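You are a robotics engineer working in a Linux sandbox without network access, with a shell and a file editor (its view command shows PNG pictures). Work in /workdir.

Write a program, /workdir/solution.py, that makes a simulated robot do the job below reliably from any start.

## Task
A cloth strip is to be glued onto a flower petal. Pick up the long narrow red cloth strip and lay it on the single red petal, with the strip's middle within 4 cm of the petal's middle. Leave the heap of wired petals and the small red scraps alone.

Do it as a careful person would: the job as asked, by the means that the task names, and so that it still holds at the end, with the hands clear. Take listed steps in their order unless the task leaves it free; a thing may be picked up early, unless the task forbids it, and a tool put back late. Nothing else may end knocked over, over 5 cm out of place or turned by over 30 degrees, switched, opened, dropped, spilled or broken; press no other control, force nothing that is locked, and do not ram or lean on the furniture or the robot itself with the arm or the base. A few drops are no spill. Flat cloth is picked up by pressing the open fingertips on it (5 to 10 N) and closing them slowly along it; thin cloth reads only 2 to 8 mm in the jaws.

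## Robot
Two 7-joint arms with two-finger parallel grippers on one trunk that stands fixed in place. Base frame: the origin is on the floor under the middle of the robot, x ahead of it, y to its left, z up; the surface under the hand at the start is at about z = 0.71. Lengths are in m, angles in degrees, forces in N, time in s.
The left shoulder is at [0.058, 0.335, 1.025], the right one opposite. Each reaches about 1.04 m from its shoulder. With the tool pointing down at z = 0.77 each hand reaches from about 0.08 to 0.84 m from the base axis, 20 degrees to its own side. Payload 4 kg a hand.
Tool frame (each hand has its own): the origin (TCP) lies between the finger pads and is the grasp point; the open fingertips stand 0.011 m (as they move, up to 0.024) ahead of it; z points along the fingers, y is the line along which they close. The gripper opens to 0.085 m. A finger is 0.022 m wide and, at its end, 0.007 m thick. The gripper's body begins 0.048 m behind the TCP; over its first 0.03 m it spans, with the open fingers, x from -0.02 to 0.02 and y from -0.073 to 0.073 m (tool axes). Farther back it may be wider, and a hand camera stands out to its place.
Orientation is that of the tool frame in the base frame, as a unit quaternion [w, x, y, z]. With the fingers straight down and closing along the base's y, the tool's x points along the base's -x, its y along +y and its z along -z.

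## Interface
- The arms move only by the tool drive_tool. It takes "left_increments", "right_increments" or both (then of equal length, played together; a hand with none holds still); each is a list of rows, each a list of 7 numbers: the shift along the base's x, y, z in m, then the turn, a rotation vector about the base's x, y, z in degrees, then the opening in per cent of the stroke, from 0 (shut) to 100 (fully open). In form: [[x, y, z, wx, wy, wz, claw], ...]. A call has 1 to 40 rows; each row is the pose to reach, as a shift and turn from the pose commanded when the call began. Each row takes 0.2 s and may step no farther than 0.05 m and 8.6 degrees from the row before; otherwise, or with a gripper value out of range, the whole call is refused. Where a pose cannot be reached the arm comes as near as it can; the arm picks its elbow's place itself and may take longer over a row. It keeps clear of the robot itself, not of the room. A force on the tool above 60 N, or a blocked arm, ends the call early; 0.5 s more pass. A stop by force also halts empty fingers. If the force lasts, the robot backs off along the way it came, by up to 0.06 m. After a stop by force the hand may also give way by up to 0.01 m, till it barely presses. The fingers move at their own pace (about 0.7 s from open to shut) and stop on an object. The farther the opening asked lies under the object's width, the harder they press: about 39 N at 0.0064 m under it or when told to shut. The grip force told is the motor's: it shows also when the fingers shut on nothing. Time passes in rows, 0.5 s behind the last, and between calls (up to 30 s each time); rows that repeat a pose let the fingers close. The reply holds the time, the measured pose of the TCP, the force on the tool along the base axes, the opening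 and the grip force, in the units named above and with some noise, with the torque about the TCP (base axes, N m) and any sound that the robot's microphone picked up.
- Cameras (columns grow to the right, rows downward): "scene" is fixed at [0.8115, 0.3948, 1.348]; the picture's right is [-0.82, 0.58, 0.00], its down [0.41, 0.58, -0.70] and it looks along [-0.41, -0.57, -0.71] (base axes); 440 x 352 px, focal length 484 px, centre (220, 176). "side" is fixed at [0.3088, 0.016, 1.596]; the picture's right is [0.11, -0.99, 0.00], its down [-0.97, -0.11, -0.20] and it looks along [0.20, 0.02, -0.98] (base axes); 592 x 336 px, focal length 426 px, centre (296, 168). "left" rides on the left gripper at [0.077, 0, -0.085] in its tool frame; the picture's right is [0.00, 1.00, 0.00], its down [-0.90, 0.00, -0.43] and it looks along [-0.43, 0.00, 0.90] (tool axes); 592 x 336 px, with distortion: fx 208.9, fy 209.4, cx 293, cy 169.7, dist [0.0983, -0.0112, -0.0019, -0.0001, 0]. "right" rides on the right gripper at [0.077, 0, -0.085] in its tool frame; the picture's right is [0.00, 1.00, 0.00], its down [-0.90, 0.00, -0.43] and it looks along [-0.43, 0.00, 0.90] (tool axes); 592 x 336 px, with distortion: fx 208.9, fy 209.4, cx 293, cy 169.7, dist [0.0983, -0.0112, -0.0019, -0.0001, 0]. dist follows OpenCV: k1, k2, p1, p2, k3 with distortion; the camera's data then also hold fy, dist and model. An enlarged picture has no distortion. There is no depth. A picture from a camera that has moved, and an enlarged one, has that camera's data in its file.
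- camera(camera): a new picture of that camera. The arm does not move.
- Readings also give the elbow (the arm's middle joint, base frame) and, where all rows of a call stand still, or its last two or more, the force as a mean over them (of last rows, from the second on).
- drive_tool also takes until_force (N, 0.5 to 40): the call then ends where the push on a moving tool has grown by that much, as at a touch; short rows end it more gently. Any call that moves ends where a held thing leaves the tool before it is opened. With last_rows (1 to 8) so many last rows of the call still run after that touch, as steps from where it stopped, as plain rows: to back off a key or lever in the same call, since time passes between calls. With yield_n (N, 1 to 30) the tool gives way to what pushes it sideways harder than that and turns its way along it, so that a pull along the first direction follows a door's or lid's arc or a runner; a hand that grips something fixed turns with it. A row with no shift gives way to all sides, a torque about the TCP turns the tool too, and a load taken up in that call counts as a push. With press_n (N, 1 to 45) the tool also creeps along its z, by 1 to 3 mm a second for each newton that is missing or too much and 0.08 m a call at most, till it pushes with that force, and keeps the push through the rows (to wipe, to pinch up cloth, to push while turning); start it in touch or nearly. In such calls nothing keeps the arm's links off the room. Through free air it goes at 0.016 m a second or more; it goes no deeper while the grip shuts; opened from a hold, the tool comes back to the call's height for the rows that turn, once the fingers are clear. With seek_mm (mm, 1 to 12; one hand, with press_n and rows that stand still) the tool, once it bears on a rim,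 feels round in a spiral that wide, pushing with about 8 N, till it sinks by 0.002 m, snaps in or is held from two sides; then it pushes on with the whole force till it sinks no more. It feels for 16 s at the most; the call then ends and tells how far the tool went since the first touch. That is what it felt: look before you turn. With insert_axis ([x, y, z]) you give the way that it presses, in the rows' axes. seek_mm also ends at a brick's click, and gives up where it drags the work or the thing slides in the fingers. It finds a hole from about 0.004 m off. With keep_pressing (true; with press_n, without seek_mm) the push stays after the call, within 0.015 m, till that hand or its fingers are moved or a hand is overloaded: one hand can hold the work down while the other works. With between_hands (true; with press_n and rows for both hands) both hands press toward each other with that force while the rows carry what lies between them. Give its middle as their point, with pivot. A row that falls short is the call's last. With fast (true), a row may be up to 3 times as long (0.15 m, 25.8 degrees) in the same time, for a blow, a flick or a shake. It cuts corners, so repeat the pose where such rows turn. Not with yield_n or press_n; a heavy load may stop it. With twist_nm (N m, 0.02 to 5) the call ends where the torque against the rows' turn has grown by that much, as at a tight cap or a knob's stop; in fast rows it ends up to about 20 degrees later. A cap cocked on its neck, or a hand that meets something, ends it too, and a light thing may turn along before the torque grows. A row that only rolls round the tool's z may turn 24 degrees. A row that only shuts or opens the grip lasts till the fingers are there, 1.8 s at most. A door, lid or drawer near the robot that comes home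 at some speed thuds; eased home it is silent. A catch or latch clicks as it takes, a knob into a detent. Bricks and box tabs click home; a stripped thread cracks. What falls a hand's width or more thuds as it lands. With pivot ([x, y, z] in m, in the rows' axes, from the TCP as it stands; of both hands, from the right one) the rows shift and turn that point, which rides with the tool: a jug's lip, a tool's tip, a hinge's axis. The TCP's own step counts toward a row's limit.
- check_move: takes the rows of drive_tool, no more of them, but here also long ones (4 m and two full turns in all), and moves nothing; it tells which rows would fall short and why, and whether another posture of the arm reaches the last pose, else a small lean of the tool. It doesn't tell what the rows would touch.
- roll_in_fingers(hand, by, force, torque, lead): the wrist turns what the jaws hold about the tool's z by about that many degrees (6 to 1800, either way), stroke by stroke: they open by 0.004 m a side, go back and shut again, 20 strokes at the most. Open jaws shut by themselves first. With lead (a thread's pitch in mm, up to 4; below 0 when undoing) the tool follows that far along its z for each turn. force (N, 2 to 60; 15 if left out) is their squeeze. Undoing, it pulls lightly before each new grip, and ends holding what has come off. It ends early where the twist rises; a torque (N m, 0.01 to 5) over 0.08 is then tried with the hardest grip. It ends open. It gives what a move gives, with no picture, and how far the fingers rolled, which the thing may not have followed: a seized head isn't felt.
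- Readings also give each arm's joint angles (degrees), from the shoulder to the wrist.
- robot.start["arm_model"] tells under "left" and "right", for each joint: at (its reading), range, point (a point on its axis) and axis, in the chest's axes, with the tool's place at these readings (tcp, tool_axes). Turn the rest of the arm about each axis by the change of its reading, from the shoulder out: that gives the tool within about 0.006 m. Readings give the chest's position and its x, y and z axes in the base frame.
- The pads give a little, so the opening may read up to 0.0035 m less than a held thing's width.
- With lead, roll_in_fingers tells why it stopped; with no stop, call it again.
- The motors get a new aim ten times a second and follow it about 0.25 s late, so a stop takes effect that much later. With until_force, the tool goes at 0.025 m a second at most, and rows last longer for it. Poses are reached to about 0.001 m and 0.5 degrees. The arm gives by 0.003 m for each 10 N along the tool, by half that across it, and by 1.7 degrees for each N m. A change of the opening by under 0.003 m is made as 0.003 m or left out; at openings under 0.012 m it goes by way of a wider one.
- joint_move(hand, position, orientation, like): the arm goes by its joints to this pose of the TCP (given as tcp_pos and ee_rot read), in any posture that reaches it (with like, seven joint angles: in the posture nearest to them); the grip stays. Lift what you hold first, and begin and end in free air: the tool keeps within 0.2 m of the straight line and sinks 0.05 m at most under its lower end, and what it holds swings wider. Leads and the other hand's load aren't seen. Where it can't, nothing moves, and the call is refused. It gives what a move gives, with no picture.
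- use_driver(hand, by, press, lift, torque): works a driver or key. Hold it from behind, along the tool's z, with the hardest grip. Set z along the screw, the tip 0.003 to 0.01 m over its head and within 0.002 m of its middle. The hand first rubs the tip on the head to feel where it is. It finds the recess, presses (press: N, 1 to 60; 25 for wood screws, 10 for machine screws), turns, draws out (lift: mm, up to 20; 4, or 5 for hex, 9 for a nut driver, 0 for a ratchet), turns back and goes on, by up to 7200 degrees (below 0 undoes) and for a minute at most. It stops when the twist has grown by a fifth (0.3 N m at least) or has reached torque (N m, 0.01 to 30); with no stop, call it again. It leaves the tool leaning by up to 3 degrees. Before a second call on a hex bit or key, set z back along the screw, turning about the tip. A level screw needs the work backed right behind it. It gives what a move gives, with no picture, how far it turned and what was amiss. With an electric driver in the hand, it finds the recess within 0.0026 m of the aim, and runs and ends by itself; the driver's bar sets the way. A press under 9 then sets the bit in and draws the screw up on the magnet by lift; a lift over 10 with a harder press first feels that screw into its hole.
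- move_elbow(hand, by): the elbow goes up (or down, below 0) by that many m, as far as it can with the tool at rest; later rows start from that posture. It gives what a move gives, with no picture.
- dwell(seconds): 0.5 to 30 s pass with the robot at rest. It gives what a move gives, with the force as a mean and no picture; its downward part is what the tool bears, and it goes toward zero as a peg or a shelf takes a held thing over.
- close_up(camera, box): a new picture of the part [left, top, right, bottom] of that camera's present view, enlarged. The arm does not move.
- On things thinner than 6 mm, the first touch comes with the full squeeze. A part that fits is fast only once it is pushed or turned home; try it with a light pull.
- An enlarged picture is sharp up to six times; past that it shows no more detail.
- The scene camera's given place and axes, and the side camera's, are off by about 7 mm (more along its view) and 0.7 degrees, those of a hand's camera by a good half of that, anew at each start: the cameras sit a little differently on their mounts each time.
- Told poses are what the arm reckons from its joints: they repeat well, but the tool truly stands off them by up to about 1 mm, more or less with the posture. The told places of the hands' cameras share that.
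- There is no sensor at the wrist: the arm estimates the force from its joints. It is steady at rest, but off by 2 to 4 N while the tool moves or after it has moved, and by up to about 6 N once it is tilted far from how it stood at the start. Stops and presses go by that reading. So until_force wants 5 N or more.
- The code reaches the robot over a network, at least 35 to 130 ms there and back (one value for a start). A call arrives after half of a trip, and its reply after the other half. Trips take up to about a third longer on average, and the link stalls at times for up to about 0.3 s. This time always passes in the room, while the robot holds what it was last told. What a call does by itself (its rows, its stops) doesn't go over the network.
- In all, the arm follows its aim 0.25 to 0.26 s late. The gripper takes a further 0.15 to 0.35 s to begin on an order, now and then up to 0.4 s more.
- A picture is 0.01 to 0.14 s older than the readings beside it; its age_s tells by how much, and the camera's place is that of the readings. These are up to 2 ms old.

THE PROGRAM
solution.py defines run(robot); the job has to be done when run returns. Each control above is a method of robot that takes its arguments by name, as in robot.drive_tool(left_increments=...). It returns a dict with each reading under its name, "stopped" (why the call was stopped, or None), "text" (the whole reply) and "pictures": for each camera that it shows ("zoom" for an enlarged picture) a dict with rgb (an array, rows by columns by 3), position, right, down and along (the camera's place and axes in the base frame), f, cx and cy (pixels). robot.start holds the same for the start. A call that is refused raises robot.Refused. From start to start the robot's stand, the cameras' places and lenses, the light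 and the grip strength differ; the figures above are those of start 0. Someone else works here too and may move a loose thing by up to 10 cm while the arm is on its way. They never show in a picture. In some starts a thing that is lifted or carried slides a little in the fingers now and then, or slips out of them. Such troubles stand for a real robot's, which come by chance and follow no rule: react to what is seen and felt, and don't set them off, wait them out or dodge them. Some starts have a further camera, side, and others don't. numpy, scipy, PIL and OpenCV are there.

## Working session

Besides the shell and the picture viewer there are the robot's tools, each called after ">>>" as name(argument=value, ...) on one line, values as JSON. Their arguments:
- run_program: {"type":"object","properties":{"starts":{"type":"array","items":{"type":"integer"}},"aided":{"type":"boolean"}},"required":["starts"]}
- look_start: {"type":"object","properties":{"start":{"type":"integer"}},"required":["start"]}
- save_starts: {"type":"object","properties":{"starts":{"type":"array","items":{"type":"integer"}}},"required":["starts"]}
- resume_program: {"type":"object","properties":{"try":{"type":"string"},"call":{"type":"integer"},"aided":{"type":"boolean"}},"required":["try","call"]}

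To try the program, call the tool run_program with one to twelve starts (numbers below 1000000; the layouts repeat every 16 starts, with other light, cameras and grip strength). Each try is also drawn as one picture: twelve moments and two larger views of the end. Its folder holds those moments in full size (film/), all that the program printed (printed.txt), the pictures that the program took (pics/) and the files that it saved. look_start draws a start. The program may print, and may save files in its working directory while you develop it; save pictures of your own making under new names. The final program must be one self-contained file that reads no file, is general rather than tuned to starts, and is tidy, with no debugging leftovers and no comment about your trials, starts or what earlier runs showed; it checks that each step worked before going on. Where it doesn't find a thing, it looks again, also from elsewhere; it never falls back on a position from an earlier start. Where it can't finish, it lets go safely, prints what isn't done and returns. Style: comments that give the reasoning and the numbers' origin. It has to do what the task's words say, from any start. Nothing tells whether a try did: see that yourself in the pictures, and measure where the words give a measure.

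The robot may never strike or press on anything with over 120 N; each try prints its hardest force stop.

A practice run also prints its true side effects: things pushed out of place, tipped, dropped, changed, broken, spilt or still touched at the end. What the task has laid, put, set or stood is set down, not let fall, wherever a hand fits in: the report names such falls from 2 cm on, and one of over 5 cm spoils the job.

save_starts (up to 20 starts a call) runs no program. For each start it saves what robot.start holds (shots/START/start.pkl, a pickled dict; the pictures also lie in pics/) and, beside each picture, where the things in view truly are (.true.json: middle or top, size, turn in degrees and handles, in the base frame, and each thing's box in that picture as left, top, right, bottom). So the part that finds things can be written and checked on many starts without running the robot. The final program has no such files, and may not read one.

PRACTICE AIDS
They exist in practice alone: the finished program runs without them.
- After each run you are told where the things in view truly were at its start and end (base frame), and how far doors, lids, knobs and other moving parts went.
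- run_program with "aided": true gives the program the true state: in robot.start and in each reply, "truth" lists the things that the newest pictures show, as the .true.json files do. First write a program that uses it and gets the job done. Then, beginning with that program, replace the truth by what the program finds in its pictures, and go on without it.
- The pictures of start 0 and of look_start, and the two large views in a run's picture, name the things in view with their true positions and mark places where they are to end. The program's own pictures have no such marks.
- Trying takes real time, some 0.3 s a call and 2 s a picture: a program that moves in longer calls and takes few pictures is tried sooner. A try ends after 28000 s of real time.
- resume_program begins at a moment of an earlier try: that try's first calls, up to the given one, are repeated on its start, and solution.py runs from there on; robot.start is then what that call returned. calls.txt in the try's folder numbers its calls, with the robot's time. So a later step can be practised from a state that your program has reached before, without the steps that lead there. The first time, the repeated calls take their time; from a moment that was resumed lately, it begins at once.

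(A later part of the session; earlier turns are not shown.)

>>> run_program(starts=[101,202,303,404,505,606,707,808,909,1010,1111,1212])

```text
start 101: the program ran to its end; ended at 37 s after 28 calls; force stops 0; side effects: none; picture: runs/018_start101/film.png
truly, at the start (base frame, m): cloth strip middle [0.45, -0.15, 0.711], its own corners [[0.531, -0.121, 0.711], [0.365, -0.165, 0.71], [0.369, -0.179, 0.71], [0.535, -0.135, 0.711]], 100% lying open; plain petal middle [0.461, 0.1, 0.712], its own corners [[0.394, 0.145, 0.71], [0.37, 0.068, 0.71], [0.512, 0.034, 0.71], [0.531, 0.149, 0.71]], 100% lying open; stem wire middle [0.737, 0.063, 0.728], turned -166.0 degrees; stem wire middle [0.753, 0.282, 0.721], turned -4.0 degrees; stem wire middle [0.75, 0.291, 0.721], turned -5.0 degrees; stem wire middle [0.753, 0.288, 0.721], turned -5.0 degrees; stem wire middle [0.74, 0.306, 0.721], turned -7.0 degrees; stem wire middle [0.739, 0.309, 0.721], turned -7.0 degrees; stem wire middle [0.761, 0.279, 0.721], turned -4.0 degrees; stem wire middle [0.75, 0.3, 0.721], turned -6.0 degrees; stem wire middle [0.742, 0.312, 0.721], turned -7.0 degrees; stem wire middle [0.761, 0.285, 0.721], turned -4.0 degrees; stem wire middle [0.75, 0.303, 0.721], turned -7.0 degrees; stem wire middle [0.756, 0.294, 0.721], turned -6.0 degrees; stem wire middle [0.756, 0.297, 0.721], turned -6.0 degrees; ceramic work tile middle [0.888, 0.07, 0.723], turned -90.0 degrees
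truly, at the end (base frame, m): cloth strip middle [0.457, 0.1, 0.713], its own corners [[0.534, 0.137, 0.712], [0.374, 0.078, 0.711], [0.38, 0.064, 0.711], [0.539, 0.123, 0.713]], 100% lying open; plain petal middle [0.461, 0.1, 0.712], its own corners [[0.393, 0.145, 0.71], [0.369, 0.068, 0.71], [0.512, 0.033, 0.71], [0.531, 0.149, 0.71]], 100% lying open; stem wire middle [0.737, 0.063, 0.728], turned -166.0 degrees; stem wire middle [0.753, 0.282, 0.721], turned -4.0 degrees; stem wire middle [0.75, 0.291, 0.721], turned -5.0 degrees; stem wire middle [0.74, 0.306, 0.721], turned -7.0 degrees; stem wire middle [0.753, 0.288, 0.721], turned -5.0 degrees; stem wire middle [0.739, 0.309, 0.721], turned -7.0 degrees; stem wire middle [0.761, 0.279, 0.721], turned -4.0 degrees; stem wire middle [0.742, 0.312, 0.721], turned -7.0 degrees; stem wire middle [0.75, 0.3, 0.721], turned -6.0 degrees; stem wire middle [0.75, 0.303, 0.721], turned -7.0 degrees; stem wire middle [0.761, 0.285, 0.721], turned -4.0 degrees; stem wire middle [0.756, 0.294, 0.721], turned -6.0 degrees; stem wire middle [0.756, 0.297, 0.721], turned -6.0 degrees
Done: the strip lies on the petal, 0.1 cm from its middle.

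start 202: the program ran to its end; ended at 40 s after 25 calls; force stops 0; side effects: none; picture: runs/018_start202/film.png
truly, at the start (base frame, m): cloth strip middle [0.4, -0.15, 0.711], its own corners [[0.481, -0.121, 0.711], [0.315, -0.165, 0.71], [0.319, -0.179, 0.71], [0.485, -0.135, 0.711]], 100% lying open; plain petal middle [0.411, 0.1, 0.712], its own corners [[0.344, 0.145, 0.71], [0.32, 0.068, 0.71], [0.462, 0.034, 0.71], [0.481, 0.149, 0.71]], 100% lying open; stem wire middle [0.687, 0.063, 0.728], turned -166.0 degrees; stem wire middle [0.703, 0.282, 0.721], turned -4.0 degrees; stem wire middle [0.7, 0.291, 0.721], turned -5.0 degrees; stem wire middle [0.703, 0.288, 0.721], turned -5.0 degrees; stem wire middle [0.711, 0.279, 0.721], turned -4.0 degrees; stem wire middle [0.69, 0.306, 0.721], turned -7.0 degrees; stem wire middle [0.711, 0.285, 0.721], turned -4.0 degrees; stem wire middle [0.689, 0.309, 0.721], turned -7.0 degrees; stem wire middle [0.706, 0.294, 0.721], turned -6.0 degrees; stem wire middle [0.7, 0.3, 0.721], turned -6.0 degrees; stem wire middle [0.7, 0.303, 0.721], turned -7.0 degrees; stem wire middle [0.706, 0.297, 0.721], turned -6.0 degrees; stem wire middle [0.692, 0.312, 0.721], turned -7.0 degrees; cloth offcut middle [0.722, -0.242, 0.721], its own corners [[0.711, -0.258, 0.72], [0.734, -0.242, 0.721], [0.733, -0.227, 0.72], [0.71, -0.243, 0.72]], 100% lying open
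truly, at the end (base frame, m): cloth strip middle [0.412, 0.105, 0.713], its own corners [[0.491, 0.138, 0.712], [0.33, 0.085, 0.711], [0.335, 0.071, 0.711], [0.495, 0.124, 0.712]], 100% lying open; plain petal middle [0.413, 0.101, 0.712], its own corners [[0.346, 0.147, 0.71], [0.321, 0.07, 0.71], [0.463, 0.034, 0.71], [0.483, 0.15, 0.71]], 100% lying open; stem wire middle [0.687, 0.063, 0.728], turned -166.0 degrees; stem wire middle [0.703, 0.282, 0.721], turned -4.0 degrees; stem wire middle [0.7, 0.291, 0.721], turned -5.0 degrees; stem wire middle [0.69, 0.306, 0.721], turned -7.0 degrees; stem wire middle [0.689, 0.309, 0.721], turned -7.0 degrees; stem wire middle [0.703, 0.288, 0.721], turned -5.0 degrees; stem wire middle [0.711, 0.279, 0.721], turned -4.0 degrees; stem wire middle [0.692, 0.312, 0.721], turned -7.0 degrees; stem wire middle [0.7, 0.3, 0.721], turned -6.0 degrees; stem wire middle [0.7, 0.303, 0.721], turned -7.0 degrees; stem wire middle [0.711, 0.285, 0.721], turned -4.0 degrees; stem wire middle [0.706, 0.294, 0.721], turned -6.0 degrees; stem wire middle [0.706, 0.297, 0.721], turned -6.0 degrees
Done: the strip lies on the petal, 0.4 cm from its middle.

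start 303: the program ran to its end; ended at 41 s after 26 calls; force stops 0; side effects: none; picture: runs/018_start303/film.png
truly, at the start (base frame, m): cloth strip middle [0.45, -0.15, 0.711], its own corners [[0.531, -0.121, 0.711], [0.365, -0.165, 0.71], [0.369, -0.179, 0.71], [0.535, -0.135, 0.711]], 100% lying open; plain petal middle [0.461, 0.1, 0.712], its own corners [[0.394, 0.145, 0.71], [0.37, 0.068, 0.71], [0.512, 0.034, 0.71], [0.531, 0.149, 0.71]], 100% lying open; stem wire middle [0.74, 0.306, 0.721], turned -7.0 degrees; stem wire middle [0.739, 0.309, 0.721], turned -7.0 degrees; stem wire middle [0.75, 0.291, 0.721], turned -5.0 degrees; stem wire middle [0.742, 0.312, 0.721], turned -7.0 degrees; stem wire middle [0.753, 0.282, 0.721], turned -4.0 degrees; stem wire middle [0.753, 0.288, 0.721], turned -5.0 degrees; stem wire middle [0.75, 0.3, 0.721], turned -6.0 degrees; stem wire middle [0.75, 0.303, 0.721], turned -7.0 degrees; stem wire middle [0.756, 0.294, 0.721], turned -6.0 degrees; stem wire middle [0.761, 0.279, 0.721], turned -4.0 degrees; stem wire middle [0.756, 0.297, 0.721], turned -6.0 degrees; stem wire middle [0.761, 0.285, 0.721], turned -4.0 degrees; stem wire middle [0.737, 0.063, 0.728], turned -166.0 degrees; cloth offcut middle [0.772, -0.242, 0.721], its own corners [[0.761, -0.258, 0.72], [0.784, -0.242, 0.721], [0.783, -0.227, 0.72], [0.76, -0.243, 0.72]], 100% lying open
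truly, at the end (base frame, m): cloth strip middle [0.462, 0.106, 0.713], its own corners [[0.539, 0.142, 0.711], [0.379, 0.085, 0.711], [0.384, 0.071, 0.711], [0.544, 0.128, 0.712]], 100% lying open; plain petal middle [0.461, 0.1, 0.712], its own corners [[0.394, 0.145, 0.71], [0.37, 0.068, 0.71], [0.512, 0.033, 0.71], [0.531, 0.149, 0.71]], 100% lying open; stem wire middle [0.737, 0.063, 0.728], turned -166.0 degrees; stem wire middle [0.753, 0.282, 0.721], turned -4.0 degrees; stem wire middle [0.75, 0.291, 0.721], turned -5.0 degrees; stem wire middle [0.74, 0.306, 0.721], turned -7.0 degrees; stem wire middle [0.739, 0.309, 0.721], turned -7.0 degrees; stem wire middle [0.753, 0.288, 0.721], turned -5.0 degrees; stem wire middle [0.761, 0.279, 0.721], turned -4.0 degrees; stem wire middle [0.742, 0.312, 0.721], turned -7.0 degrees; stem wire middle [0.75, 0.3, 0.721], turned -6.0 degrees; stem wire middle [0.75, 0.303, 0.721], turned -7.0 degrees; stem wire middle [0.761, 0.285, 0.721], turned -4.0 degrees; stem wire middle [0.756, 0.294, 0.721], turned -6.0 degrees; stem wire middle [0.756, 0.297, 0.721], turned -6.0 degrees
Done: the strip lies on the petal, 0.6 cm from its middle.

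start 404: the program ran to its end; ended at 36 s after 25 calls; force stops 0; side effects: none; picture: runs/018_start404/film.png
truly, at the start (base frame, m): cloth strip middle [0.4, -0.15, 0.711], its own corners [[0.481, -0.121, 0.711], [0.315, -0.165, 0.71], [0.319, -0.179, 0.71], [0.485, -0.135, 0.711]], 100% lying open; plain petal middle [0.411, 0.1, 0.712], its own corners [[0.344, 0.145, 0.71], [0.32, 0.068, 0.71], [0.462, 0.034, 0.71], [0.481, 0.149, 0.71]], 100% lying open; stem wire middle [0.69, 0.306, 0.721], turned -7.0 degrees; stem wire middle [0.689, 0.309, 0.721], turned -7.0 degrees; stem wire middle [0.7, 0.291, 0.721], turned -5.0 degrees; stem wire middle [0.703, 0.282, 0.721], turned -4.0 degrees; stem wire middle [0.692, 0.312, 0.721], turned -7.0 degrees; stem wire middle [0.703, 0.288, 0.721], turned -5.0 degrees; stem wire middle [0.7, 0.3, 0.721], turned -6.0 degrees; cloth offcut middle [0.729, -0.309, 0.721], its own corners [[0.711, -0.317, 0.72], [0.746, -0.312, 0.72], [0.747, -0.301, 0.72], [0.712, -0.305, 0.72]], 100% lying open; stem wire middle [0.7, 0.303, 0.721], turned -7.0 degrees; stem wire middle [0.711, 0.279, 0.721], turned -4.0 degrees; stem wire middle [0.706, 0.294, 0.721], turned -6.0 degrees; stem wire middle [0.706, 0.297, 0.721], turned -6.0 degrees; stem wire middle [0.711, 0.285, 0.721], turned -4.0 degrees; cloth offcut middle [0.722, -0.242, 0.721], its own corners [[0.711, -0.258, 0.72], [0.734, -0.242, 0.721], [0.733, -0.227, 0.72], [0.71, -0.243, 0.72]], 100% lying open
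truly, at the end (base frame, m): cloth strip middle [0.406, 0.1, 0.713], its own corners [[0.485, 0.134, 0.713], [0.322, 0.081, 0.711], [0.327, 0.067, 0.711], [0.489, 0.12, 0.713]], 100% lying open; plain petal middle [0.411, 0.099, 0.712], its own corners [[0.343, 0.145, 0.71], [0.319, 0.068, 0.71], [0.461, 0.033, 0.71], [0.481, 0.148, 0.71]], 100% lying open; stem wire middle [0.687, 0.063, 0.728], turned -166.0 degrees; stem wire middle [0.703, 0.282, 0.721], turned -4.0 degrees; stem wire middle [0.7, 0.291, 0.721], turned -5.0 degrees; stem wire middle [0.69, 0.306, 0.721], turned -7.0 degrees; stem wire middle [0.703, 0.288, 0.721], turned -5.0 degrees; stem wire middle [0.689, 0.309, 0.721], turned -7.0 degrees; stem wire middle [0.711, 0.279, 0.721], turned -4.0 degrees; stem wire middle [0.692, 0.312, 0.721], turned -7.0 degrees; stem wire middle [0.7, 0.3, 0.721], turned -6.0 degrees; stem wire middle [0.7, 0.303, 0.721], turned -7.0 degrees; stem wire middle [0.711, 0.285, 0.721], turned -4.0 degrees; stem wire middle [0.706, 0.294, 0.721], turned -6.0 degrees; stem wire middle [0.706, 0.297, 0.721], turned -6.0 degrees
Done: the strip lies on the petal, 0.1 cm from its middle.

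start 505: the program ran to its end; ended at 37 s after 26 calls; force stops 0; side effects: none; picture: runs/018_start505/film.png
truly, at the start (base frame, m): cloth strip middle [0.5, -0.15, 0.711], its own corners [[0.581, -0.121, 0.711], [0.415, -0.165, 0.71], [0.419, -0.179, 0.71], [0.585, -0.135, 0.711]], 100% lying open; plain petal middle [0.511, 0.1, 0.712], its own corners [[0.444, 0.145, 0.71], [0.42, 0.068, 0.71], [0.562, 0.034, 0.71], [0.581, 0.149, 0.71]], 100% lying open; cloth offcut middle [0.822, -0.242, 0.721], its own corners [[0.811, -0.258, 0.72], [0.834, -0.242, 0.721], [0.833, -0.227, 0.72], [0.81, -0.243, 0.72]], 100% lying open; cloth offcut middle [0.829, -0.309, 0.721], its own corners [[0.811, -0.317, 0.72], [0.846, -0.312, 0.72], [0.847, -0.301, 0.72], [0.812, -0.305, 0.72]], 100% lying open; cloth offcut middle [0.825, -0.221, 0.721], its own corners [[0.81, -0.229, 0.72], [0.838, -0.225, 0.721], [0.839, -0.212, 0.72], [0.811, -0.217, 0.72]], 100% lying open; cloth offcut middle [0.843, -0.274, 0.721], its own corners [[0.836, -0.283, 0.72], [0.859, -0.275, 0.721], [0.85, -0.265, 0.721], [0.828, -0.274, 0.72]], 100% lying open; cloth offcut middle [0.843, -0.251, 0.721], its own corners [[0.831, -0.254, 0.721], [0.856, -0.265, 0.722], [0.855, -0.249, 0.722], [0.83, -0.237, 0.72]], 100% lying open; cloth offcut middle [0.852, -0.23, 0.721], its own corners [[0.84, -0.243, 0.72], [0.867, -0.23, 0.72], [0.864, -0.217, 0.72], [0.837, -0.23, 0.72]], 100% lying open; cloth offcut middle [0.858, -0.251, 0.722], its own corners [[0.845, -0.257, 0.722], [0.867, -0.257, 0.722], [0.872, -0.245, 0.722], [0.85, -0.245, 0.722]], 100% lying open; cloth offcut middle [0.86, -0.266, 0.721], its own corners [[0.861, -0.279, 0.72], [0.872, -0.256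, 0.721], [0.859, -0.253, 0.721], [0.848, -0.276, 0.72]], 100% lying open; cloth offcut middle [0.859, -0.207, 0.721], its own corners [[0.845, -0.208, 0.72], [0.867, -0.218, 0.72], [0.873, -0.207, 0.72], [0.851, -0.197, 0.72]], 100% lying open; cloth offcut middle [0.873, -0.255, 0.72], its own corners [[0.859, -0.243, 0.72], [0.873, -0.267, 0.72], [0.888, -0.266, 0.72], [0.874, -0.242, 0.72]], 100% lying open; stem wire middle [0.787, 0.063, 0.728], turned -166.0 degrees; cloth offcut middle [0.876, -0.24, 0.721], its own corners [[0.874, -0.251, 0.721], [0.891, -0.234, 0.721], [0.878, -0.23, 0.721], [0.861, -0.247, 0.721]], 100% lying open; glue gun cord middle [0.855, -0.127, 0.731]; cloth offcut middle [0.884, -0.229, 0.72], its own corners [[0.868, -0.232, 0.72], [0.897, -0.24, 0.72], [0.9, -0.226, 0.72], [0.871, -0.218, 0.72]], 100% lying open
truly, at the end (base frame, m): cloth strip middle [0.509, 0.103, 0.716], its own corners [[0.583, 0.146, 0.711], [0.43, 0.074, 0.724], [0.436, 0.061, 0.724], [0.59, 0.132, 0.711]], 100% lying open; plain petal middle [0.508, 0.097, 0.712], its own corners [[0.439, 0.14, 0.71], [0.418, 0.062, 0.71], [0.561, 0.033, 0.71], [0.576, 0.149, 0.71]], 100% lying open; stem wire middle [0.787, 0.063, 0.728], turned -166.0 degrees; stem wire middle [0.803, 0.282, 0.721], turned -4.0 degrees; stem wire middle [0.8, 0.291, 0.721], turned -5.0 degrees; stem wire middle [0.79, 0.306, 0.721], turned -7.0 degrees; stem wire middle [0.803, 0.288, 0.721], turned -5.0 degrees; stem wire middle [0.789, 0.309, 0.721], turned -7.0 degrees; stem wire middle [0.811, 0.279, 0.721], turned -4.0 degrees; stem wire middle [0.8, 0.3, 0.721], turned -6.0 degrees; stem wire middle [0.792, 0.312, 0.721], turned -7.0 degrees; stem wire middle [0.811, 0.285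, 0.721], turned -4.0 degrees; stem wire middle [0.8, 0.303, 0.721], turned -7.0 degrees; stem wire middle [0.806, 0.294, 0.721], turned -6.0 degrees; stem wire middle [0.806, 0.297, 0.721], turned -6.0 degrees; glue gun cord middle [0.855, -0.127, 0.731]
Done: the strip lies on the petal, 0.4 cm from its middle.

start 606: the program ran to its end; ended at 34 s after 25 calls; force stops 0; side effects: none; picture: runs/018_start606/film.png
truly, at the start (base frame, m): cloth strip middle [0.45, -0.15, 0.711], its own corners [[0.531, -0.121, 0.711], [0.365, -0.165, 0.71], [0.369, -0.179, 0.71], [0.535, -0.135, 0.711]], 100% lying open; plain petal middle [0.461, 0.1, 0.712], its own corners [[0.394, 0.145, 0.71], [0.37, 0.068, 0.71], [0.512, 0.034, 0.71], [0.531, 0.149, 0.71]], 100% lying open; cloth offcut middle [0.779, -0.309, 0.721], its own corners [[0.761, -0.317, 0.72], [0.796, -0.312, 0.72], [0.797, -0.301, 0.72], [0.762, -0.305, 0.72]], 100% lying open; cloth offcut middle [0.772, -0.242, 0.721], its own corners [[0.761, -0.258, 0.72], [0.784, -0.242, 0.721], [0.783, -0.227, 0.72], [0.76, -0.243, 0.72]], 100% lying open; cloth offcut middle [0.793, -0.274, 0.721], its own corners [[0.786, -0.283, 0.72], [0.809, -0.275, 0.721], [0.8, -0.265, 0.721], [0.778, -0.274, 0.72]], 100% lying open; cloth offcut middle [0.775, -0.221, 0.721], its own corners [[0.76, -0.229, 0.72], [0.788, -0.225, 0.721], [0.789, -0.212, 0.72], [0.761, -0.217, 0.72]], 100% lying open; cloth offcut middle [0.793, -0.251, 0.721], its own corners [[0.781, -0.254, 0.721], [0.806, -0.265, 0.722], [0.805, -0.249, 0.722], [0.78, -0.237, 0.72]], 100% lying open; cloth offcut middle [0.81, -0.266, 0.721], its own corners [[0.811, -0.279, 0.72], [0.822, -0.256, 0.721], [0.809, -0.253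, 0.721], [0.798, -0.276, 0.72]], 100% lying open; cloth offcut middle [0.808, -0.251, 0.722], its own corners [[0.795, -0.257, 0.722], [0.817, -0.257, 0.722], [0.822, -0.245, 0.722], [0.8, -0.245, 0.722]], 100% lying open; cloth offcut middle [0.802, -0.23, 0.721], its own corners [[0.79, -0.243, 0.72], [0.817, -0.23, 0.72], [0.814, -0.217, 0.72], [0.787, -0.23, 0.72]], 100% lying open; cloth offcut middle [0.823, -0.255, 0.72], its own corners [[0.809, -0.243, 0.72], [0.823, -0.267, 0.72], [0.838, -0.266, 0.72], [0.824, -0.242, 0.72]], 100% lying open; cloth offcut middle [0.809, -0.207, 0.721], its own corners [[0.795, -0.208, 0.72], [0.817, -0.218, 0.72], [0.823, -0.207, 0.72], [0.801, -0.197, 0.72]], 100% lying open; cloth offcut middle [0.826, -0.24, 0.721], its own corners [[0.824, -0.251, 0.721], [0.841, -0.234, 0.721], [0.828, -0.23, 0.721], [0.811, -0.247, 0.721]], 100% lying open; stem wire middle [0.739, 0.309, 0.721], turned -7.0 degrees; stem wire middle [0.74, 0.306, 0.721], turned -7.0 degrees; stem wire middle [0.742, 0.312, 0.721], turned -7.0 degrees
truly, at the end (base frame, m): cloth strip middle [0.458, 0.099, 0.714], its own corners [[0.535, 0.133, 0.713], [0.375, 0.081, 0.711], [0.38, 0.066, 0.711], [0.54, 0.119, 0.713]], 100% lying open; plain petal middle [0.461, 0.1, 0.712], its own corners [[0.394, 0.145, 0.71], [0.37, 0.068, 0.71], [0.512, 0.033, 0.71], [0.531, 0.149, 0.71]], 100% lying open; stem wire middle [0.737, 0.063, 0.728], turned -166.0 degrees; stem wire middle [0.753, 0.282, 0.721], turned -4.0 degrees; stem wire middle [0.75, 0.291, 0.721], turned -5.0 degrees; stem wire middle [0.74, 0.306, 0.721], turned -7.0 degrees; stem wire middle [0.753, 0.288, 0.721], turned -5.0 degrees; stem wire middle [0.739, 0.309, 0.721], turned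 -7.0 degrees; stem wire middle [0.761, 0.279, 0.721], turned -4.0 degrees; stem wire middle [0.75, 0.3, 0.721], turned -6.0 degrees; stem wire middle [0.742, 0.312, 0.721], turned -7.0 degrees; stem wire middle [0.761, 0.285, 0.721], turned -4.0 degrees; stem wire middle [0.75, 0.303, 0.721], turned -7.0 degrees; stem wire middle [0.756, 0.294, 0.721], turned -6.0 degrees; stem wire middle [0.756, 0.297, 0.721], turned -6.0 degrees; glue gun cord middle [0.805, -0.127, 0.731]
Done: the strip lies on the petal, 0.0 cm from its middle.

start 707: the program ran to its end; ended at 33 s after 23 calls; force stops 0; side effects: none; picture: runs/018_start707/film.png
truly, at the start (base frame, m): cloth strip middle [0.5, -0.15, 0.711], its own corners [[0.581, -0.12, 0.711], [0.415, -0.164, 0.71], [0.419, -0.179, 0.71], [0.585, -0.135, 0.711]], 100% lying open; plain petal middle [0.511, 0.1, 0.712], its own corners [[0.444, 0.145, 0.71], [0.42, 0.069, 0.71], [0.562, 0.034, 0.71], [0.581, 0.149, 0.71]], 100% lying open; stem wire middle [0.787, 0.064, 0.728], turned -166.0 degrees; cloth offcut middle [0.822, -0.242, 0.721], its own corners [[0.811, -0.258, 0.72], [0.834, -0.242, 0.721], [0.833, -0.227, 0.72], [0.81, -0.243, 0.72]], 100% lying open; cloth offcut middle [0.829, -0.309, 0.721], its own corners [[0.811, -0.316, 0.72], [0.846, -0.312, 0.72], [0.847, -0.301, 0.72], [0.812, -0.305, 0.72]], 100% lying open; cloth offcut middle [0.825, -0.221, 0.721], its own corners [[0.81, -0.229, 0.72], [0.838, -0.225, 0.721], [0.839, -0.212, 0.72], [0.811, -0.217, 0.72]], 100% lying open; cloth offcut middle [0.843, -0.274, 0.721], its own corners [[0.837, -0.283, 0.72], [0.859, -0.275, 0.721], [0.85, -0.265, 0.721], [0.828, -0.273, 0.72]], 100% lying open; cloth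 offcut middle [0.843, -0.251, 0.721], its own corners [[0.831, -0.253, 0.721], [0.856, -0.265, 0.722], [0.855, -0.249, 0.722], [0.83, -0.237, 0.72]], 100% lying open; cloth offcut middle [0.852, -0.23, 0.721], its own corners [[0.84, -0.243, 0.72], [0.867, -0.23, 0.72], [0.864, -0.217, 0.72], [0.837, -0.23, 0.72]], 100% lying open; cloth offcut middle [0.858, -0.251, 0.722], its own corners [[0.845, -0.257, 0.722], [0.867, -0.257, 0.722], [0.872, -0.245, 0.722], [0.85, -0.245, 0.722]], 100% lying open; stem wire middle [0.79, 0.306, 0.721], turned -7.0 degrees; stem wire middle [0.803, 0.282, 0.721], turned -4.0 degrees; stem wire middle [0.789, 0.309, 0.721], turned -7.0 degrees; cloth offcut middle [0.86, -0.266, 0.721], its own corners [[0.861, -0.279, 0.72], [0.872, -0.256, 0.721], [0.859, -0.253, 0.721], [0.848, -0.276, 0.72]], 100% lying open; stem wire middle [0.8, 0.291, 0.721], turned -5.0 degrees; stem wire middle [0.803, 0.288, 0.721], turned -5.0 degrees
truly, at the end (base frame, m): cloth strip middle [0.507, 0.101, 0.713], its own corners [[0.584, 0.135, 0.711], [0.426, 0.082, 0.711], [0.43, 0.068, 0.711], [0.589, 0.12, 0.712]], 100% lying open; plain petal middle [0.501, 0.096, 0.712], its own corners [[0.434, 0.141, 0.71], [0.411, 0.064, 0.71], [0.553, 0.03, 0.71], [0.571, 0.146, 0.71]], 100% lying open; stem wire middle [0.787, 0.064, 0.728], turned -166.0 degrees; stem wire middle [0.803, 0.282, 0.721], turned -4.0 degrees; stem wire middle [0.8, 0.291, 0.721], turned -5.0 degrees; stem wire middle [0.79, 0.306, 0.721], turned -7.0 degrees; stem wire middle [0.803, 0.288, 0.721], turned -5.0 degrees; stem wire middle [0.789, 0.309, 0.721], turned -7.0 degrees; stem wire middle [0.811, 0.279, 0.721], turned -4.0 degrees; stem wire middle [0.8, 0.3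, 0.721], turned -6.0 degrees; stem wire middle [0.792, 0.312, 0.721], turned -7.0 degrees; stem wire middle [0.8, 0.303, 0.721], turned -7.0 degrees; stem wire middle [0.811, 0.285, 0.721], turned -4.0 degrees; stem wire middle [0.806, 0.294, 0.721], turned -6.0 degrees; stem wire middle [0.806, 0.297, 0.721], turned -6.0 degrees
truly, parts that move: glue stick in the gun slides from 0 (shut) to 90 (open) mm: -0 at the start, -0 to -0 on the way, -0 at the end
Done: the strip lies on the petal, 1.1 cm from its middle.

start 808: the program ran to its end; ended at 38 s after 26 calls; force stops 0; side effects: none; picture: runs/018_start808/film.png
truly, at the start (base frame, m): cloth strip middle [0.45, -0.15, 0.711], its own corners [[0.531, -0.121, 0.711], [0.365, -0.165, 0.71], [0.369, -0.179, 0.71], [0.535, -0.135, 0.711]], 100% lying open; plain petal middle [0.461, 0.1, 0.712], its own corners [[0.394, 0.145, 0.71], [0.37, 0.068, 0.71], [0.512, 0.034, 0.71], [0.531, 0.149, 0.71]], 100% lying open; stem wire middle [0.74, 0.306, 0.721], turned -7.0 degrees; stem wire middle [0.739, 0.309, 0.721], turned -7.0 degrees; stem wire middle [0.75, 0.291, 0.721], turned -5.0 degrees; stem wire middle [0.742, 0.312, 0.721], turned -7.0 degrees; stem wire middle [0.753, 0.282, 0.721], turned -4.0 degrees; stem wire middle [0.753, 0.288, 0.721], turned -5.0 degrees; stem wire middle [0.75, 0.3, 0.721], turned -6.0 degrees; stem wire middle [0.75, 0.303, 0.721], turned -7.0 degrees; stem wire middle [0.756, 0.294, 0.721], turned -6.0 degrees; stem wire middle [0.761, 0.279, 0.721], turned -4.0 degrees; stem wire middle [0.756, 0.297, 0.721], turned -6.0 degrees; stem wire middle [0.761, 0.285, 0.721], turned -4.0 degrees; cloth offcut middle [0.772, -0.242, 0.721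], its own corners [[0.761, -0.258, 0.72], [0.784, -0.242, 0.721], [0.783, -0.227, 0.72], [0.76, -0.243, 0.72]], 100% lying open; cloth offcut middle [0.775, -0.221, 0.721], its own corners [[0.76, -0.229, 0.72], [0.788, -0.225, 0.721], [0.789, -0.212, 0.72], [0.761, -0.217, 0.72]], 100% lying open
truly, at the end (base frame, m): cloth strip middle [0.45, 0.101, 0.714], its own corners [[0.529, 0.132, 0.712], [0.366, 0.085, 0.711], [0.37, 0.071, 0.711], [0.533, 0.118, 0.712]], 100% lying open; plain petal middle [0.453, 0.096, 0.712], its own corners [[0.385, 0.142, 0.71], [0.362, 0.065, 0.71], [0.504, 0.03, 0.71], [0.523, 0.146, 0.71]], 100% lying open; stem wire middle [0.737, 0.063, 0.728], turned -166.0 degrees; stem wire middle [0.753, 0.282, 0.721], turned -4.0 degrees; stem wire middle [0.75, 0.291, 0.721], turned -5.0 degrees; stem wire middle [0.74, 0.306, 0.721], turned -7.0 degrees; stem wire middle [0.753, 0.288, 0.721], turned -5.0 degrees; stem wire middle [0.739, 0.309, 0.721], turned -7.0 degrees; stem wire middle [0.761, 0.279, 0.721], turned -4.0 degrees; stem wire middle [0.75, 0.3, 0.721], turned -6.0 degrees; stem wire middle [0.742, 0.312, 0.721], turned -7.0 degrees; stem wire middle [0.75, 0.303, 0.721], turned -7.0 degrees; stem wire middle [0.761, 0.285, 0.721], turned -4.0 degrees; stem wire middle [0.756, 0.294, 0.721], turned -6.0 degrees; stem wire middle [0.756, 0.297, 0.721], turned -6.0 degrees
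Done: the strip lies on the petal, 0.4 cm from its middle.

start 909: the program ran to its end; ended at 38 s after 25 calls; force stops 0; side effects: none; picture: runs/018_start909/film.png
truly, at the start (base frame, m): cloth strip middle [0.45, -0.15, 0.711], its own corners [[0.531, -0.12, 0.711], [0.365, -0.164, 0.71], [0.369, -0.179, 0.71], [0.535, -0.135, 0.711]], 100% lying open; plain petal middle [0.461, 0.1, 0.712], its own corners [[0.394, 0.145, 0.71], [0.37, 0.069, 0.71], [0.512, 0.034, 0.71], [0.531, 0.149, 0.71]], 100% lying open; stem wire middle [0.739, 0.309, 0.721], turned -7.0 degrees; stem wire middle [0.74, 0.306, 0.721], turned -7.0 degrees; stem wire middle [0.742, 0.312, 0.721], turned -7.0 degrees; stem wire middle [0.75, 0.291, 0.721], turned -5.0 degrees; stem wire middle [0.75, 0.303, 0.721], turned -7.0 degrees; stem wire middle [0.75, 0.3, 0.721], turned -6.0 degrees; stem wire middle [0.753, 0.288, 0.721], turned -5.0 degrees; stem wire middle [0.753, 0.282, 0.721], turned -4.0 degrees; stem wire middle [0.756, 0.294, 0.721], turned -6.0 degrees; stem wire middle [0.756, 0.297, 0.721], turned -6.0 degrees; stem wire middle [0.761, 0.279, 0.721], turned -4.0 degrees; stem wire middle [0.761, 0.285, 0.721], turned -4.0 degrees; cloth offcut middle [0.772, -0.242, 0.721], its own corners [[0.761, -0.258, 0.72], [0.784, -0.242, 0.721], [0.783, -0.227, 0.72], [0.76, -0.243, 0.72]], 100% lying open; cloth offcut middle [0.775, -0.221, 0.721], its own corners [[0.76, -0.229, 0.72], [0.788, -0.225, 0.721], [0.789, -0.212, 0.72], [0.761, -0.217, 0.72]], 100% lying open
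truly, at the end (base frame, m): cloth strip middle [0.465, 0.102, 0.713], its own corners [[0.543, 0.136, 0.712], [0.381, 0.083, 0.711], [0.386, 0.069, 0.711], [0.548, 0.122, 0.712]], 100% lying open; plain petal middle [0.466, 0.101, 0.712], its own corners [[0.399, 0.147, 0.71], [0.374, 0.071, 0.71], [0.516, 0.035, 0.71], [0.536, 0.15, 0.71]], 100% lying open; stem wire middle [0.737, 0.064, 0.728], turned -166.0 degrees; stem wire middle [0.753, 0.282, 0.721], turned -4.0 degrees; stem wire middle [0.75, 0.291, 0.721], turned -5.0 degrees; stem wire middle [0.74, 0.306, 0.721], turned -7.0 degrees; stem wire middle [0.739, 0.309, 0.721], turned -7.0 degrees; stem wire middle [0.753, 0.288, 0.721], turned -5.0 degrees; stem wire middle [0.761, 0.279, 0.721], turned -4.0 degrees; stem wire middle [0.742, 0.312, 0.721], turned -7.0 degrees; stem wire middle [0.75, 0.3, 0.721], turned -6.0 degrees; stem wire middle [0.75, 0.303, 0.721], turned -7.0 degrees; stem wire middle [0.761, 0.285, 0.721], turned -4.0 degrees; stem wire middle [0.756, 0.294, 0.721], turned -6.0 degrees; stem wire middle [0.756, 0.297, 0.721], turned -6.0 degrees
Done: the strip lies on the petal, 0.2 cm from its middle.

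start 1010: the program ran to its end; ended at 42 s after 26 calls; force stops 0; side effects: none; picture: runs/018_start1010/film.png
truly, at the start (base frame, m): cloth strip middle [0.45, -0.15, 0.711], its own corners [[0.531, -0.121, 0.711], [0.365, -0.165, 0.71], [0.369, -0.179, 0.71], [0.535, -0.135, 0.711]], 100% lying open; plain petal middle [0.461, 0.1, 0.712], its own corners [[0.394, 0.145, 0.71], [0.37, 0.068, 0.71], [0.512, 0.034, 0.71], [0.531, 0.149, 0.71]], 100% lying open; cloth offcut middle [0.779, -0.309, 0.721], its own corners [[0.761, -0.317, 0.72], [0.796, -0.312, 0.72], [0.797, -0.301, 0.72], [0.762, -0.305, 0.72]], 100% lying open; cloth offcut middle [0.772, -0.242, 0.721], its own corners [[0.761, -0.258, 0.72], [0.784, -0.242, 0.721], [0.783, -0.227, 0.72], [0.76, -0.243, 0.72]], 100% lying open; cloth offcut middle [0.793, -0.274, 0.721], its own corners [[0.786, -0.283, 0.72], [0.809, -0.275, 0.721], [0.8, -0.265, 0.721], [0.778, -0.274, 0.72]], 100% lying open; cloth offcut middle [0.793, -0.251, 0.721], its own corners [[0.781, -0.254, 0.721], [0.806, -0.265, 0.722], [0.805, -0.249, 0.722], [0.78, -0.237, 0.72]], 100% lying open; cloth offcut middle [0.775, -0.221, 0.721], its own corners [[0.76, -0.229, 0.72], [0.788, -0.225, 0.721], [0.789, -0.212, 0.72], [0.761, -0.217, 0.72]], 100% lying open; cloth offcut middle [0.81, -0.266, 0.721], its own corners [[0.811, -0.279, 0.72], [0.822, -0.256, 0.721], [0.809, -0.253, 0.721], [0.798, -0.276, 0.72]], 100% lying open; cloth offcut middle [0.808, -0.251, 0.722], its own corners [[0.795, -0.257, 0.722], [0.817, -0.257, 0.722], [0.822, -0.245, 0.722], [0.8, -0.245, 0.722]], 100% lying open; cloth offcut middle [0.802, -0.23, 0.721], its own corners [[0.79, -0.243, 0.72], [0.817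, -0.23, 0.72], [0.814, -0.217, 0.72], [0.787, -0.23, 0.72]], 100% lying open; cloth offcut middle [0.823, -0.255, 0.72], its own corners [[0.809, -0.243, 0.72], [0.823, -0.267, 0.72], [0.838, -0.266, 0.72], [0.824, -0.242, 0.72]], 100% lying open; cloth offcut middle [0.826, -0.24, 0.721], its own corners [[0.824, -0.251, 0.721], [0.841, -0.234, 0.721], [0.828, -0.23, 0.721], [0.811, -0.247, 0.721]], 100% lying open; cloth offcut middle [0.809, -0.207, 0.721], its own corners [[0.795, -0.208, 0.72], [0.817, -0.218, 0.72], [0.823, -0.207, 0.72], [0.801, -0.197, 0.72]], 100% lying open; cloth offcut middle [0.834, -0.229, 0.72], its own corners [[0.818, -0.232, 0.72], [0.847, -0.24, 0.72], [0.85, -0.226, 0.72], [0.821, -0.218, 0.72]], 100% lying open; cloth offcut middle [0.856, -0.252, 0.721], its own corners [[0.848, -0.26, 0.72], [0.869, -0.254, 0.72], [0.865, -0.244, 0.72], [0.843, -0.25, 0.72]], 100% lying open; waste bin middle [0.762, -0.442, 0.618], turned -90.0 degrees
truly, at the end (base frame, m): cloth strip middle [0.456, 0.105, 0.714], its own corners [[0.528, 0.145, 0.711], [0.378, 0.08, 0.711], [0.383, 0.066, 0.712], [0.535, 0.131, 0.711]], 100% lying open; plain petal middle [0.453, 0.097, 0.712], its own corners [[0.385, 0.142, 0.71], [0.361, 0.065, 0.71], [0.504, 0.03, 0.71], [0.523, 0.146, 0.71]], 100% lying open; stem wire middle [0.737, 0.063, 0.728], turned -166.0 degrees; stem wire middle [0.753, 0.282, 0.721], turned -4.0 degrees; stem wire middle [0.75, 0.291, 0.721], turned -5.0 degrees; stem wire middle [0.74, 0.306, 0.721], turned -7.0 degrees; stem wire middle [0.753, 0.288, 0.721], turned -5.0 degrees; stem wire middle [0.739, 0.309, 0.721], turned -7.0 degrees; stem wire middle [0.761, 0.279, 0.721], turned -4.0 degrees; stem wire middle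 [0.75, 0.3, 0.721], turned -6.0 degrees; stem wire middle [0.742, 0.312, 0.721], turned -7.0 degrees; stem wire middle [0.75, 0.303, 0.721], turned -7.0 degrees; stem wire middle [0.761, 0.285, 0.721], turned -4.0 degrees; stem wire middle [0.756, 0.294, 0.721], turned -6.0 degrees; stem wire middle [0.756, 0.297, 0.721], turned -6.0 degrees
Done: the strip lies on the petal, 0.9 cm from its middle.

start 1111: the program ran to its end; ended at 45 s after 25 calls; force stops 0; side effects: none; picture: runs/018_start1111/film.png
truly, at the start (base frame, m): cloth strip middle [0.4, -0.15, 0.711], its own corners [[0.481, -0.121, 0.711], [0.315, -0.165, 0.71], [0.319, -0.179, 0.71], [0.485, -0.135, 0.711]], 100% lying open; plain petal middle [0.411, 0.1, 0.712], its own corners [[0.344, 0.145, 0.71], [0.32, 0.068, 0.71], [0.462, 0.034, 0.71], [0.481, 0.149, 0.71]], 100% lying open; cloth offcut middle [0.729, -0.309, 0.721], its own corners [[0.711, -0.317, 0.72], [0.746, -0.312, 0.72], [0.747, -0.301, 0.72], [0.712, -0.305, 0.72]], 100% lying open; cloth offcut middle [0.722, -0.242, 0.721], its own corners [[0.711, -0.258, 0.72], [0.734, -0.242, 0.721], [0.733, -0.227, 0.72], [0.71, -0.243, 0.72]], 100% lying open; cloth offcut middle [0.743, -0.274, 0.721], its own corners [[0.736, -0.283, 0.72], [0.759, -0.275, 0.721], [0.75, -0.265, 0.721], [0.728, -0.274, 0.72]], 100% lying open; cloth offcut middle [0.725, -0.221, 0.721], its own corners [[0.71, -0.229, 0.72], [0.738, -0.225, 0.721], [0.739, -0.212, 0.72], [0.711, -0.217, 0.72]], 100% lying open; cloth offcut middle [0.743, -0.251, 0.721], its own corners [[0.731, -0.254, 0.721], [0.756, -0.265, 0.722], [0.755, -0.249, 0.722], [0.73, -0.237, 0.72]], 100% lying open; cloth offcut middle [0.76, -0.266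, 0.721], its own corners [[0.761, -0.279, 0.72], [0.772, -0.256, 0.721], [0.759, -0.253, 0.721], [0.748, -0.276, 0.72]], 100% lying open; cloth offcut middle [0.758, -0.251, 0.722], its own corners [[0.745, -0.257, 0.722], [0.767, -0.257, 0.722], [0.772, -0.245, 0.722], [0.75, -0.245, 0.722]], 100% lying open; cloth offcut middle [0.752, -0.23, 0.721], its own corners [[0.74, -0.243, 0.72], [0.767, -0.23, 0.72], [0.764, -0.217, 0.72], [0.737, -0.23, 0.72]], 100% lying open; cloth offcut middle [0.773, -0.255, 0.72], its own corners [[0.759, -0.243, 0.72], [0.773, -0.267, 0.72], [0.788, -0.266, 0.72], [0.774, -0.242, 0.72]], 100% lying open; stem wire middle [0.69, 0.306, 0.721], turned -7.0 degrees; stem wire middle [0.689, 0.309, 0.721], turned -7.0 degrees; stem wire middle [0.703, 0.282, 0.721], turned -4.0 degrees; stem wire middle [0.687, 0.063, 0.728], turned -166.0 degrees; stem wire middle [0.7, 0.291, 0.721], turned -5.0 degrees
truly, at the end (base frame, m): cloth strip middle [0.404, 0.098, 0.714], its own corners [[0.481, 0.132, 0.712], [0.323, 0.079, 0.712], [0.327, 0.064, 0.711], [0.486, 0.118, 0.713]], 100% lying open; plain petal middle [0.405, 0.097, 0.712], its own corners [[0.338, 0.143, 0.71], [0.314, 0.066, 0.71], [0.456, 0.031, 0.71], [0.476, 0.147, 0.71]], 100% lying open; stem wire middle [0.687, 0.063, 0.728], turned -166.0 degrees; stem wire middle [0.703, 0.282, 0.721], turned -4.0 degrees; stem wire middle [0.7, 0.291, 0.721], turned -5.0 degrees; stem wire middle [0.69, 0.306, 0.721], turned -7.0 degrees; stem wire middle [0.703, 0.288, 0.721], turned -5.0 degrees; stem wire middle [0.689, 0.309, 0.721], turned -7.0 degrees; stem wire middle [0.711, 0.279, 0.721], turned -4.0 degrees; stem wire middle [0.7, 0.3, 0.721], turned -6.0 degrees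; stem wire middle [0.692, 0.312, 0.721], turned -7.0 degrees; stem wire middle [0.7, 0.303, 0.721], turned -7.0 degrees; stem wire middle [0.711, 0.285, 0.721], turned -4.0 degrees; stem wire middle [0.706, 0.294, 0.721], turned -6.0 degrees; stem wire middle [0.706, 0.297, 0.721], turned -6.0 degrees
Done: the strip lies on the petal, 0.1 cm from its middle.

start 1212: the program ran to its end; ended at 38 s after 26 calls; force stops 0; side effects: none; picture: runs/018_start1212/film.png
truly, at the start (base frame, m): cloth strip middle [0.4, -0.15, 0.711], its own corners [[0.481, -0.121, 0.711], [0.315, -0.165, 0.71], [0.319, -0.179, 0.71], [0.485, -0.135, 0.711]], 100% lying open; plain petal middle [0.411, 0.1, 0.712], its own corners [[0.344, 0.145, 0.71], [0.32, 0.068, 0.71], [0.462, 0.034, 0.71], [0.481, 0.149, 0.71]], 100% lying open; cloth offcut middle [0.722, -0.242, 0.721], its own corners [[0.711, -0.258, 0.72], [0.734, -0.242, 0.721], [0.733, -0.227, 0.72], [0.71, -0.243, 0.72]], 100% lying open; cloth offcut middle [0.725, -0.221, 0.721], its own corners [[0.71, -0.229, 0.72], [0.738, -0.225, 0.721], [0.739, -0.212, 0.72], [0.711, -0.217, 0.72]], 100% lying open; cloth offcut middle [0.729, -0.309, 0.721], its own corners [[0.711, -0.317, 0.72], [0.746, -0.312, 0.72], [0.747, -0.301, 0.72], [0.712, -0.305, 0.72]], 100% lying open; cloth offcut middle [0.743, -0.251, 0.721], its own corners [[0.731, -0.254, 0.721], [0.756, -0.265, 0.722], [0.755, -0.249, 0.722], [0.73, -0.237, 0.72]], 100% lying open; cloth offcut middle [0.743, -0.274, 0.721], its own corners [[0.736, -0.283, 0.72], [0.759, -0.275, 0.721], [0.75, -0.265, 0.721], [0.728, -0.274, 0.72]], 100% lying open; cloth offcut middle [0.752, -0.23, 0.721], its own corners [[0.74, -0.243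, 0.72], [0.767, -0.23, 0.72], [0.764, -0.217, 0.72], [0.737, -0.23, 0.72]], 100% lying open; cloth offcut middle [0.758, -0.251, 0.722], its own corners [[0.745, -0.257, 0.722], [0.767, -0.257, 0.722], [0.772, -0.245, 0.722], [0.75, -0.245, 0.722]], 100% lying open; cloth offcut middle [0.76, -0.266, 0.721], its own corners [[0.761, -0.279, 0.72], [0.772, -0.256, 0.721], [0.759, -0.253, 0.721], [0.748, -0.276, 0.72]], 100% lying open; cloth offcut middle [0.759, -0.207, 0.721], its own corners [[0.745, -0.208, 0.72], [0.767, -0.218, 0.72], [0.773, -0.207, 0.72], [0.751, -0.197, 0.72]], 100% lying open; cloth offcut middle [0.773, -0.255, 0.72], its own corners [[0.759, -0.243, 0.72], [0.773, -0.267, 0.72], [0.788, -0.266, 0.72], [0.774, -0.242, 0.72]], 100% lying open; cloth offcut middle [0.776, -0.24, 0.721], its own corners [[0.774, -0.251, 0.721], [0.791, -0.234, 0.721], [0.778, -0.23, 0.721], [0.761, -0.247, 0.721]], 100% lying open; stem wire middle [0.689, 0.309, 0.721], turned -7.0 degrees; stem wire middle [0.69, 0.306, 0.721], turned -7.0 degrees; cloth offcut middle [0.784, -0.229, 0.72], its own corners [[0.768, -0.232, 0.72], [0.797, -0.24, 0.72], [0.8, -0.226, 0.72], [0.771, -0.218, 0.72]], 100% lying open
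truly, at the end (base frame, m): cloth strip middle [0.402, 0.101, 0.713], its own corners [[0.474, 0.135, 0.711], [0.324, 0.083, 0.711], [0.329, 0.068, 0.712], [0.479, 0.121, 0.712]], 100% lying open; plain petal middle [0.398, 0.095, 0.712], its own corners [[0.33, 0.14, 0.71], [0.307, 0.063, 0.71], [0.449, 0.028, 0.71], [0.468, 0.144, 0.71]], 100% lying open; stem wire middle [0.687, 0.063, 0.728], turned -166.0 degrees; stem wire middle [0.703, 0.282, 0.721], turned -4.0 degrees; stem wire middle [0.7, 0.291, 0.721], turned -5.0 degrees; stem wire middle [0.69, 0.306, 0.721], turned -7.0 degrees; stem wire middle [0.689, 0.309, 0.721], turned -7.0 degrees; stem wire middle [0.703, 0.288, 0.721], turned -5.0 degrees; stem wire middle [0.711, 0.279, 0.721], turned -4.0 degrees; stem wire middle [0.692, 0.312, 0.721], turned -7.0 degrees; stem wire middle [0.7, 0.3, 0.721], turned -6.0 degrees; stem wire middle [0.7, 0.303, 0.721], turned -7.0 degrees; stem wire middle [0.711, 0.285, 0.721], turned -4.0 degrees; stem wire middle [0.706, 0.294, 0.721], turned -6.0 degrees; stem wire middle [0.706, 0.297, 0.721], turned -6.0 degrees
Done: the strip lies on the petal, 0.7 cm from its middle.
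```

View /workdir/runs/018_start505/film.png

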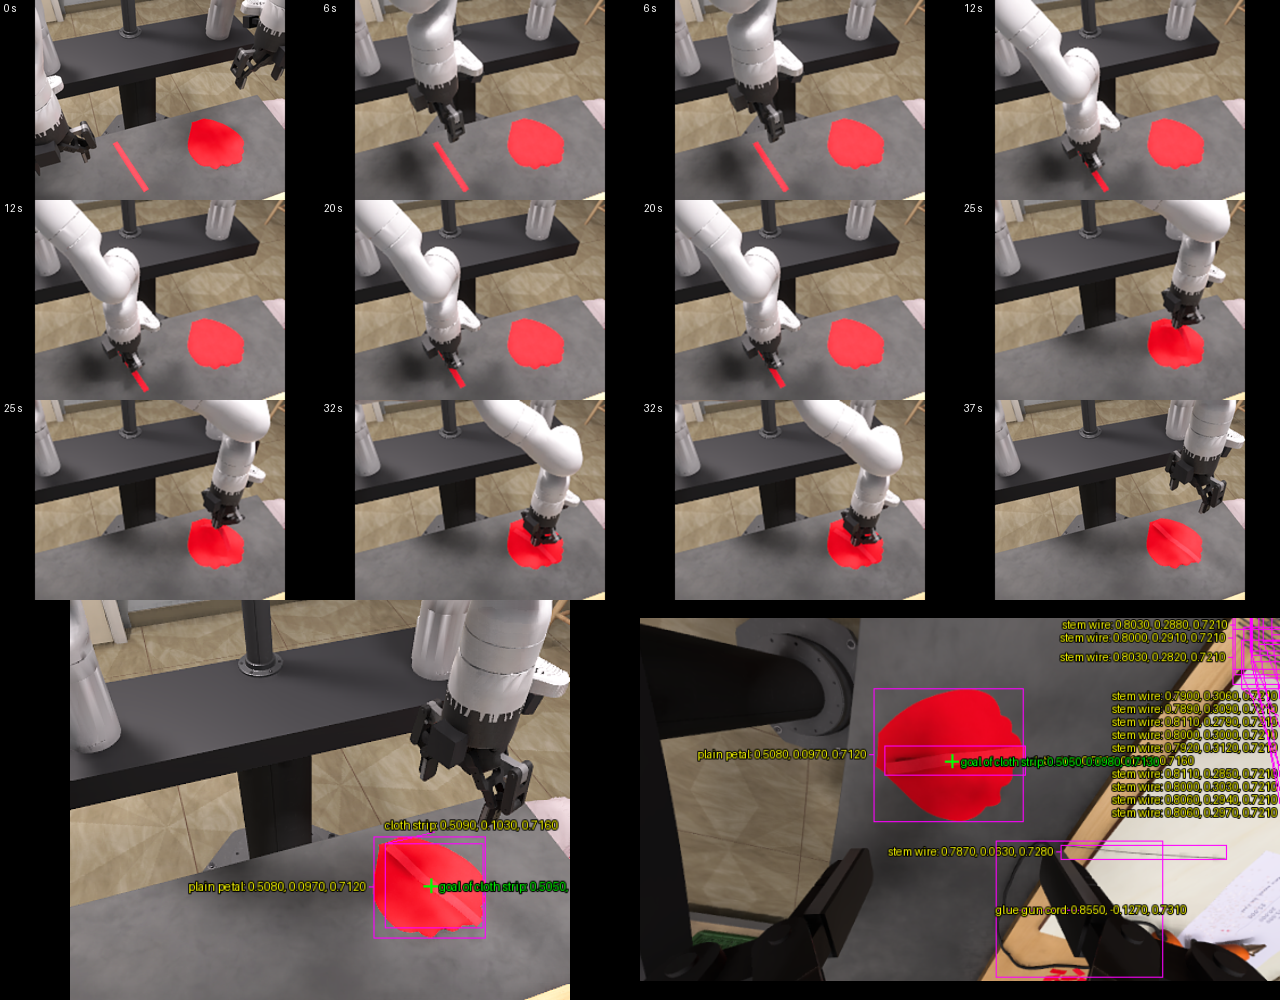

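```bash
cd /workdir && L=""; for s in 101 202 303 404 505 606 707 808 909 1010 1111 1212; do L="$L $(ls runs/018_start$s/pics/*_right.png | tail -1)"; done; python3 - $L <<'EOF'
import sys,cv2,numpy as np
ims=[]
for f in sys.argv[1:]:
    im=cv2.imread(f)[20:220,176:416]; im=cv2.resize(im,None,fx=1.7,fy=1.7,interpolation=cv2.INTER_CUBIC)
    cv2.putText(im,f.split('/')[1][4:],(4,14),0,0.5,(0,255,255),1); ims.append(im)
cv2.imwrite('dev/a.png',np.vstack([np.hstack(ims[i:i+4]) for i in range(0,12,4)]))
EOF
```

```text
(no output)
```

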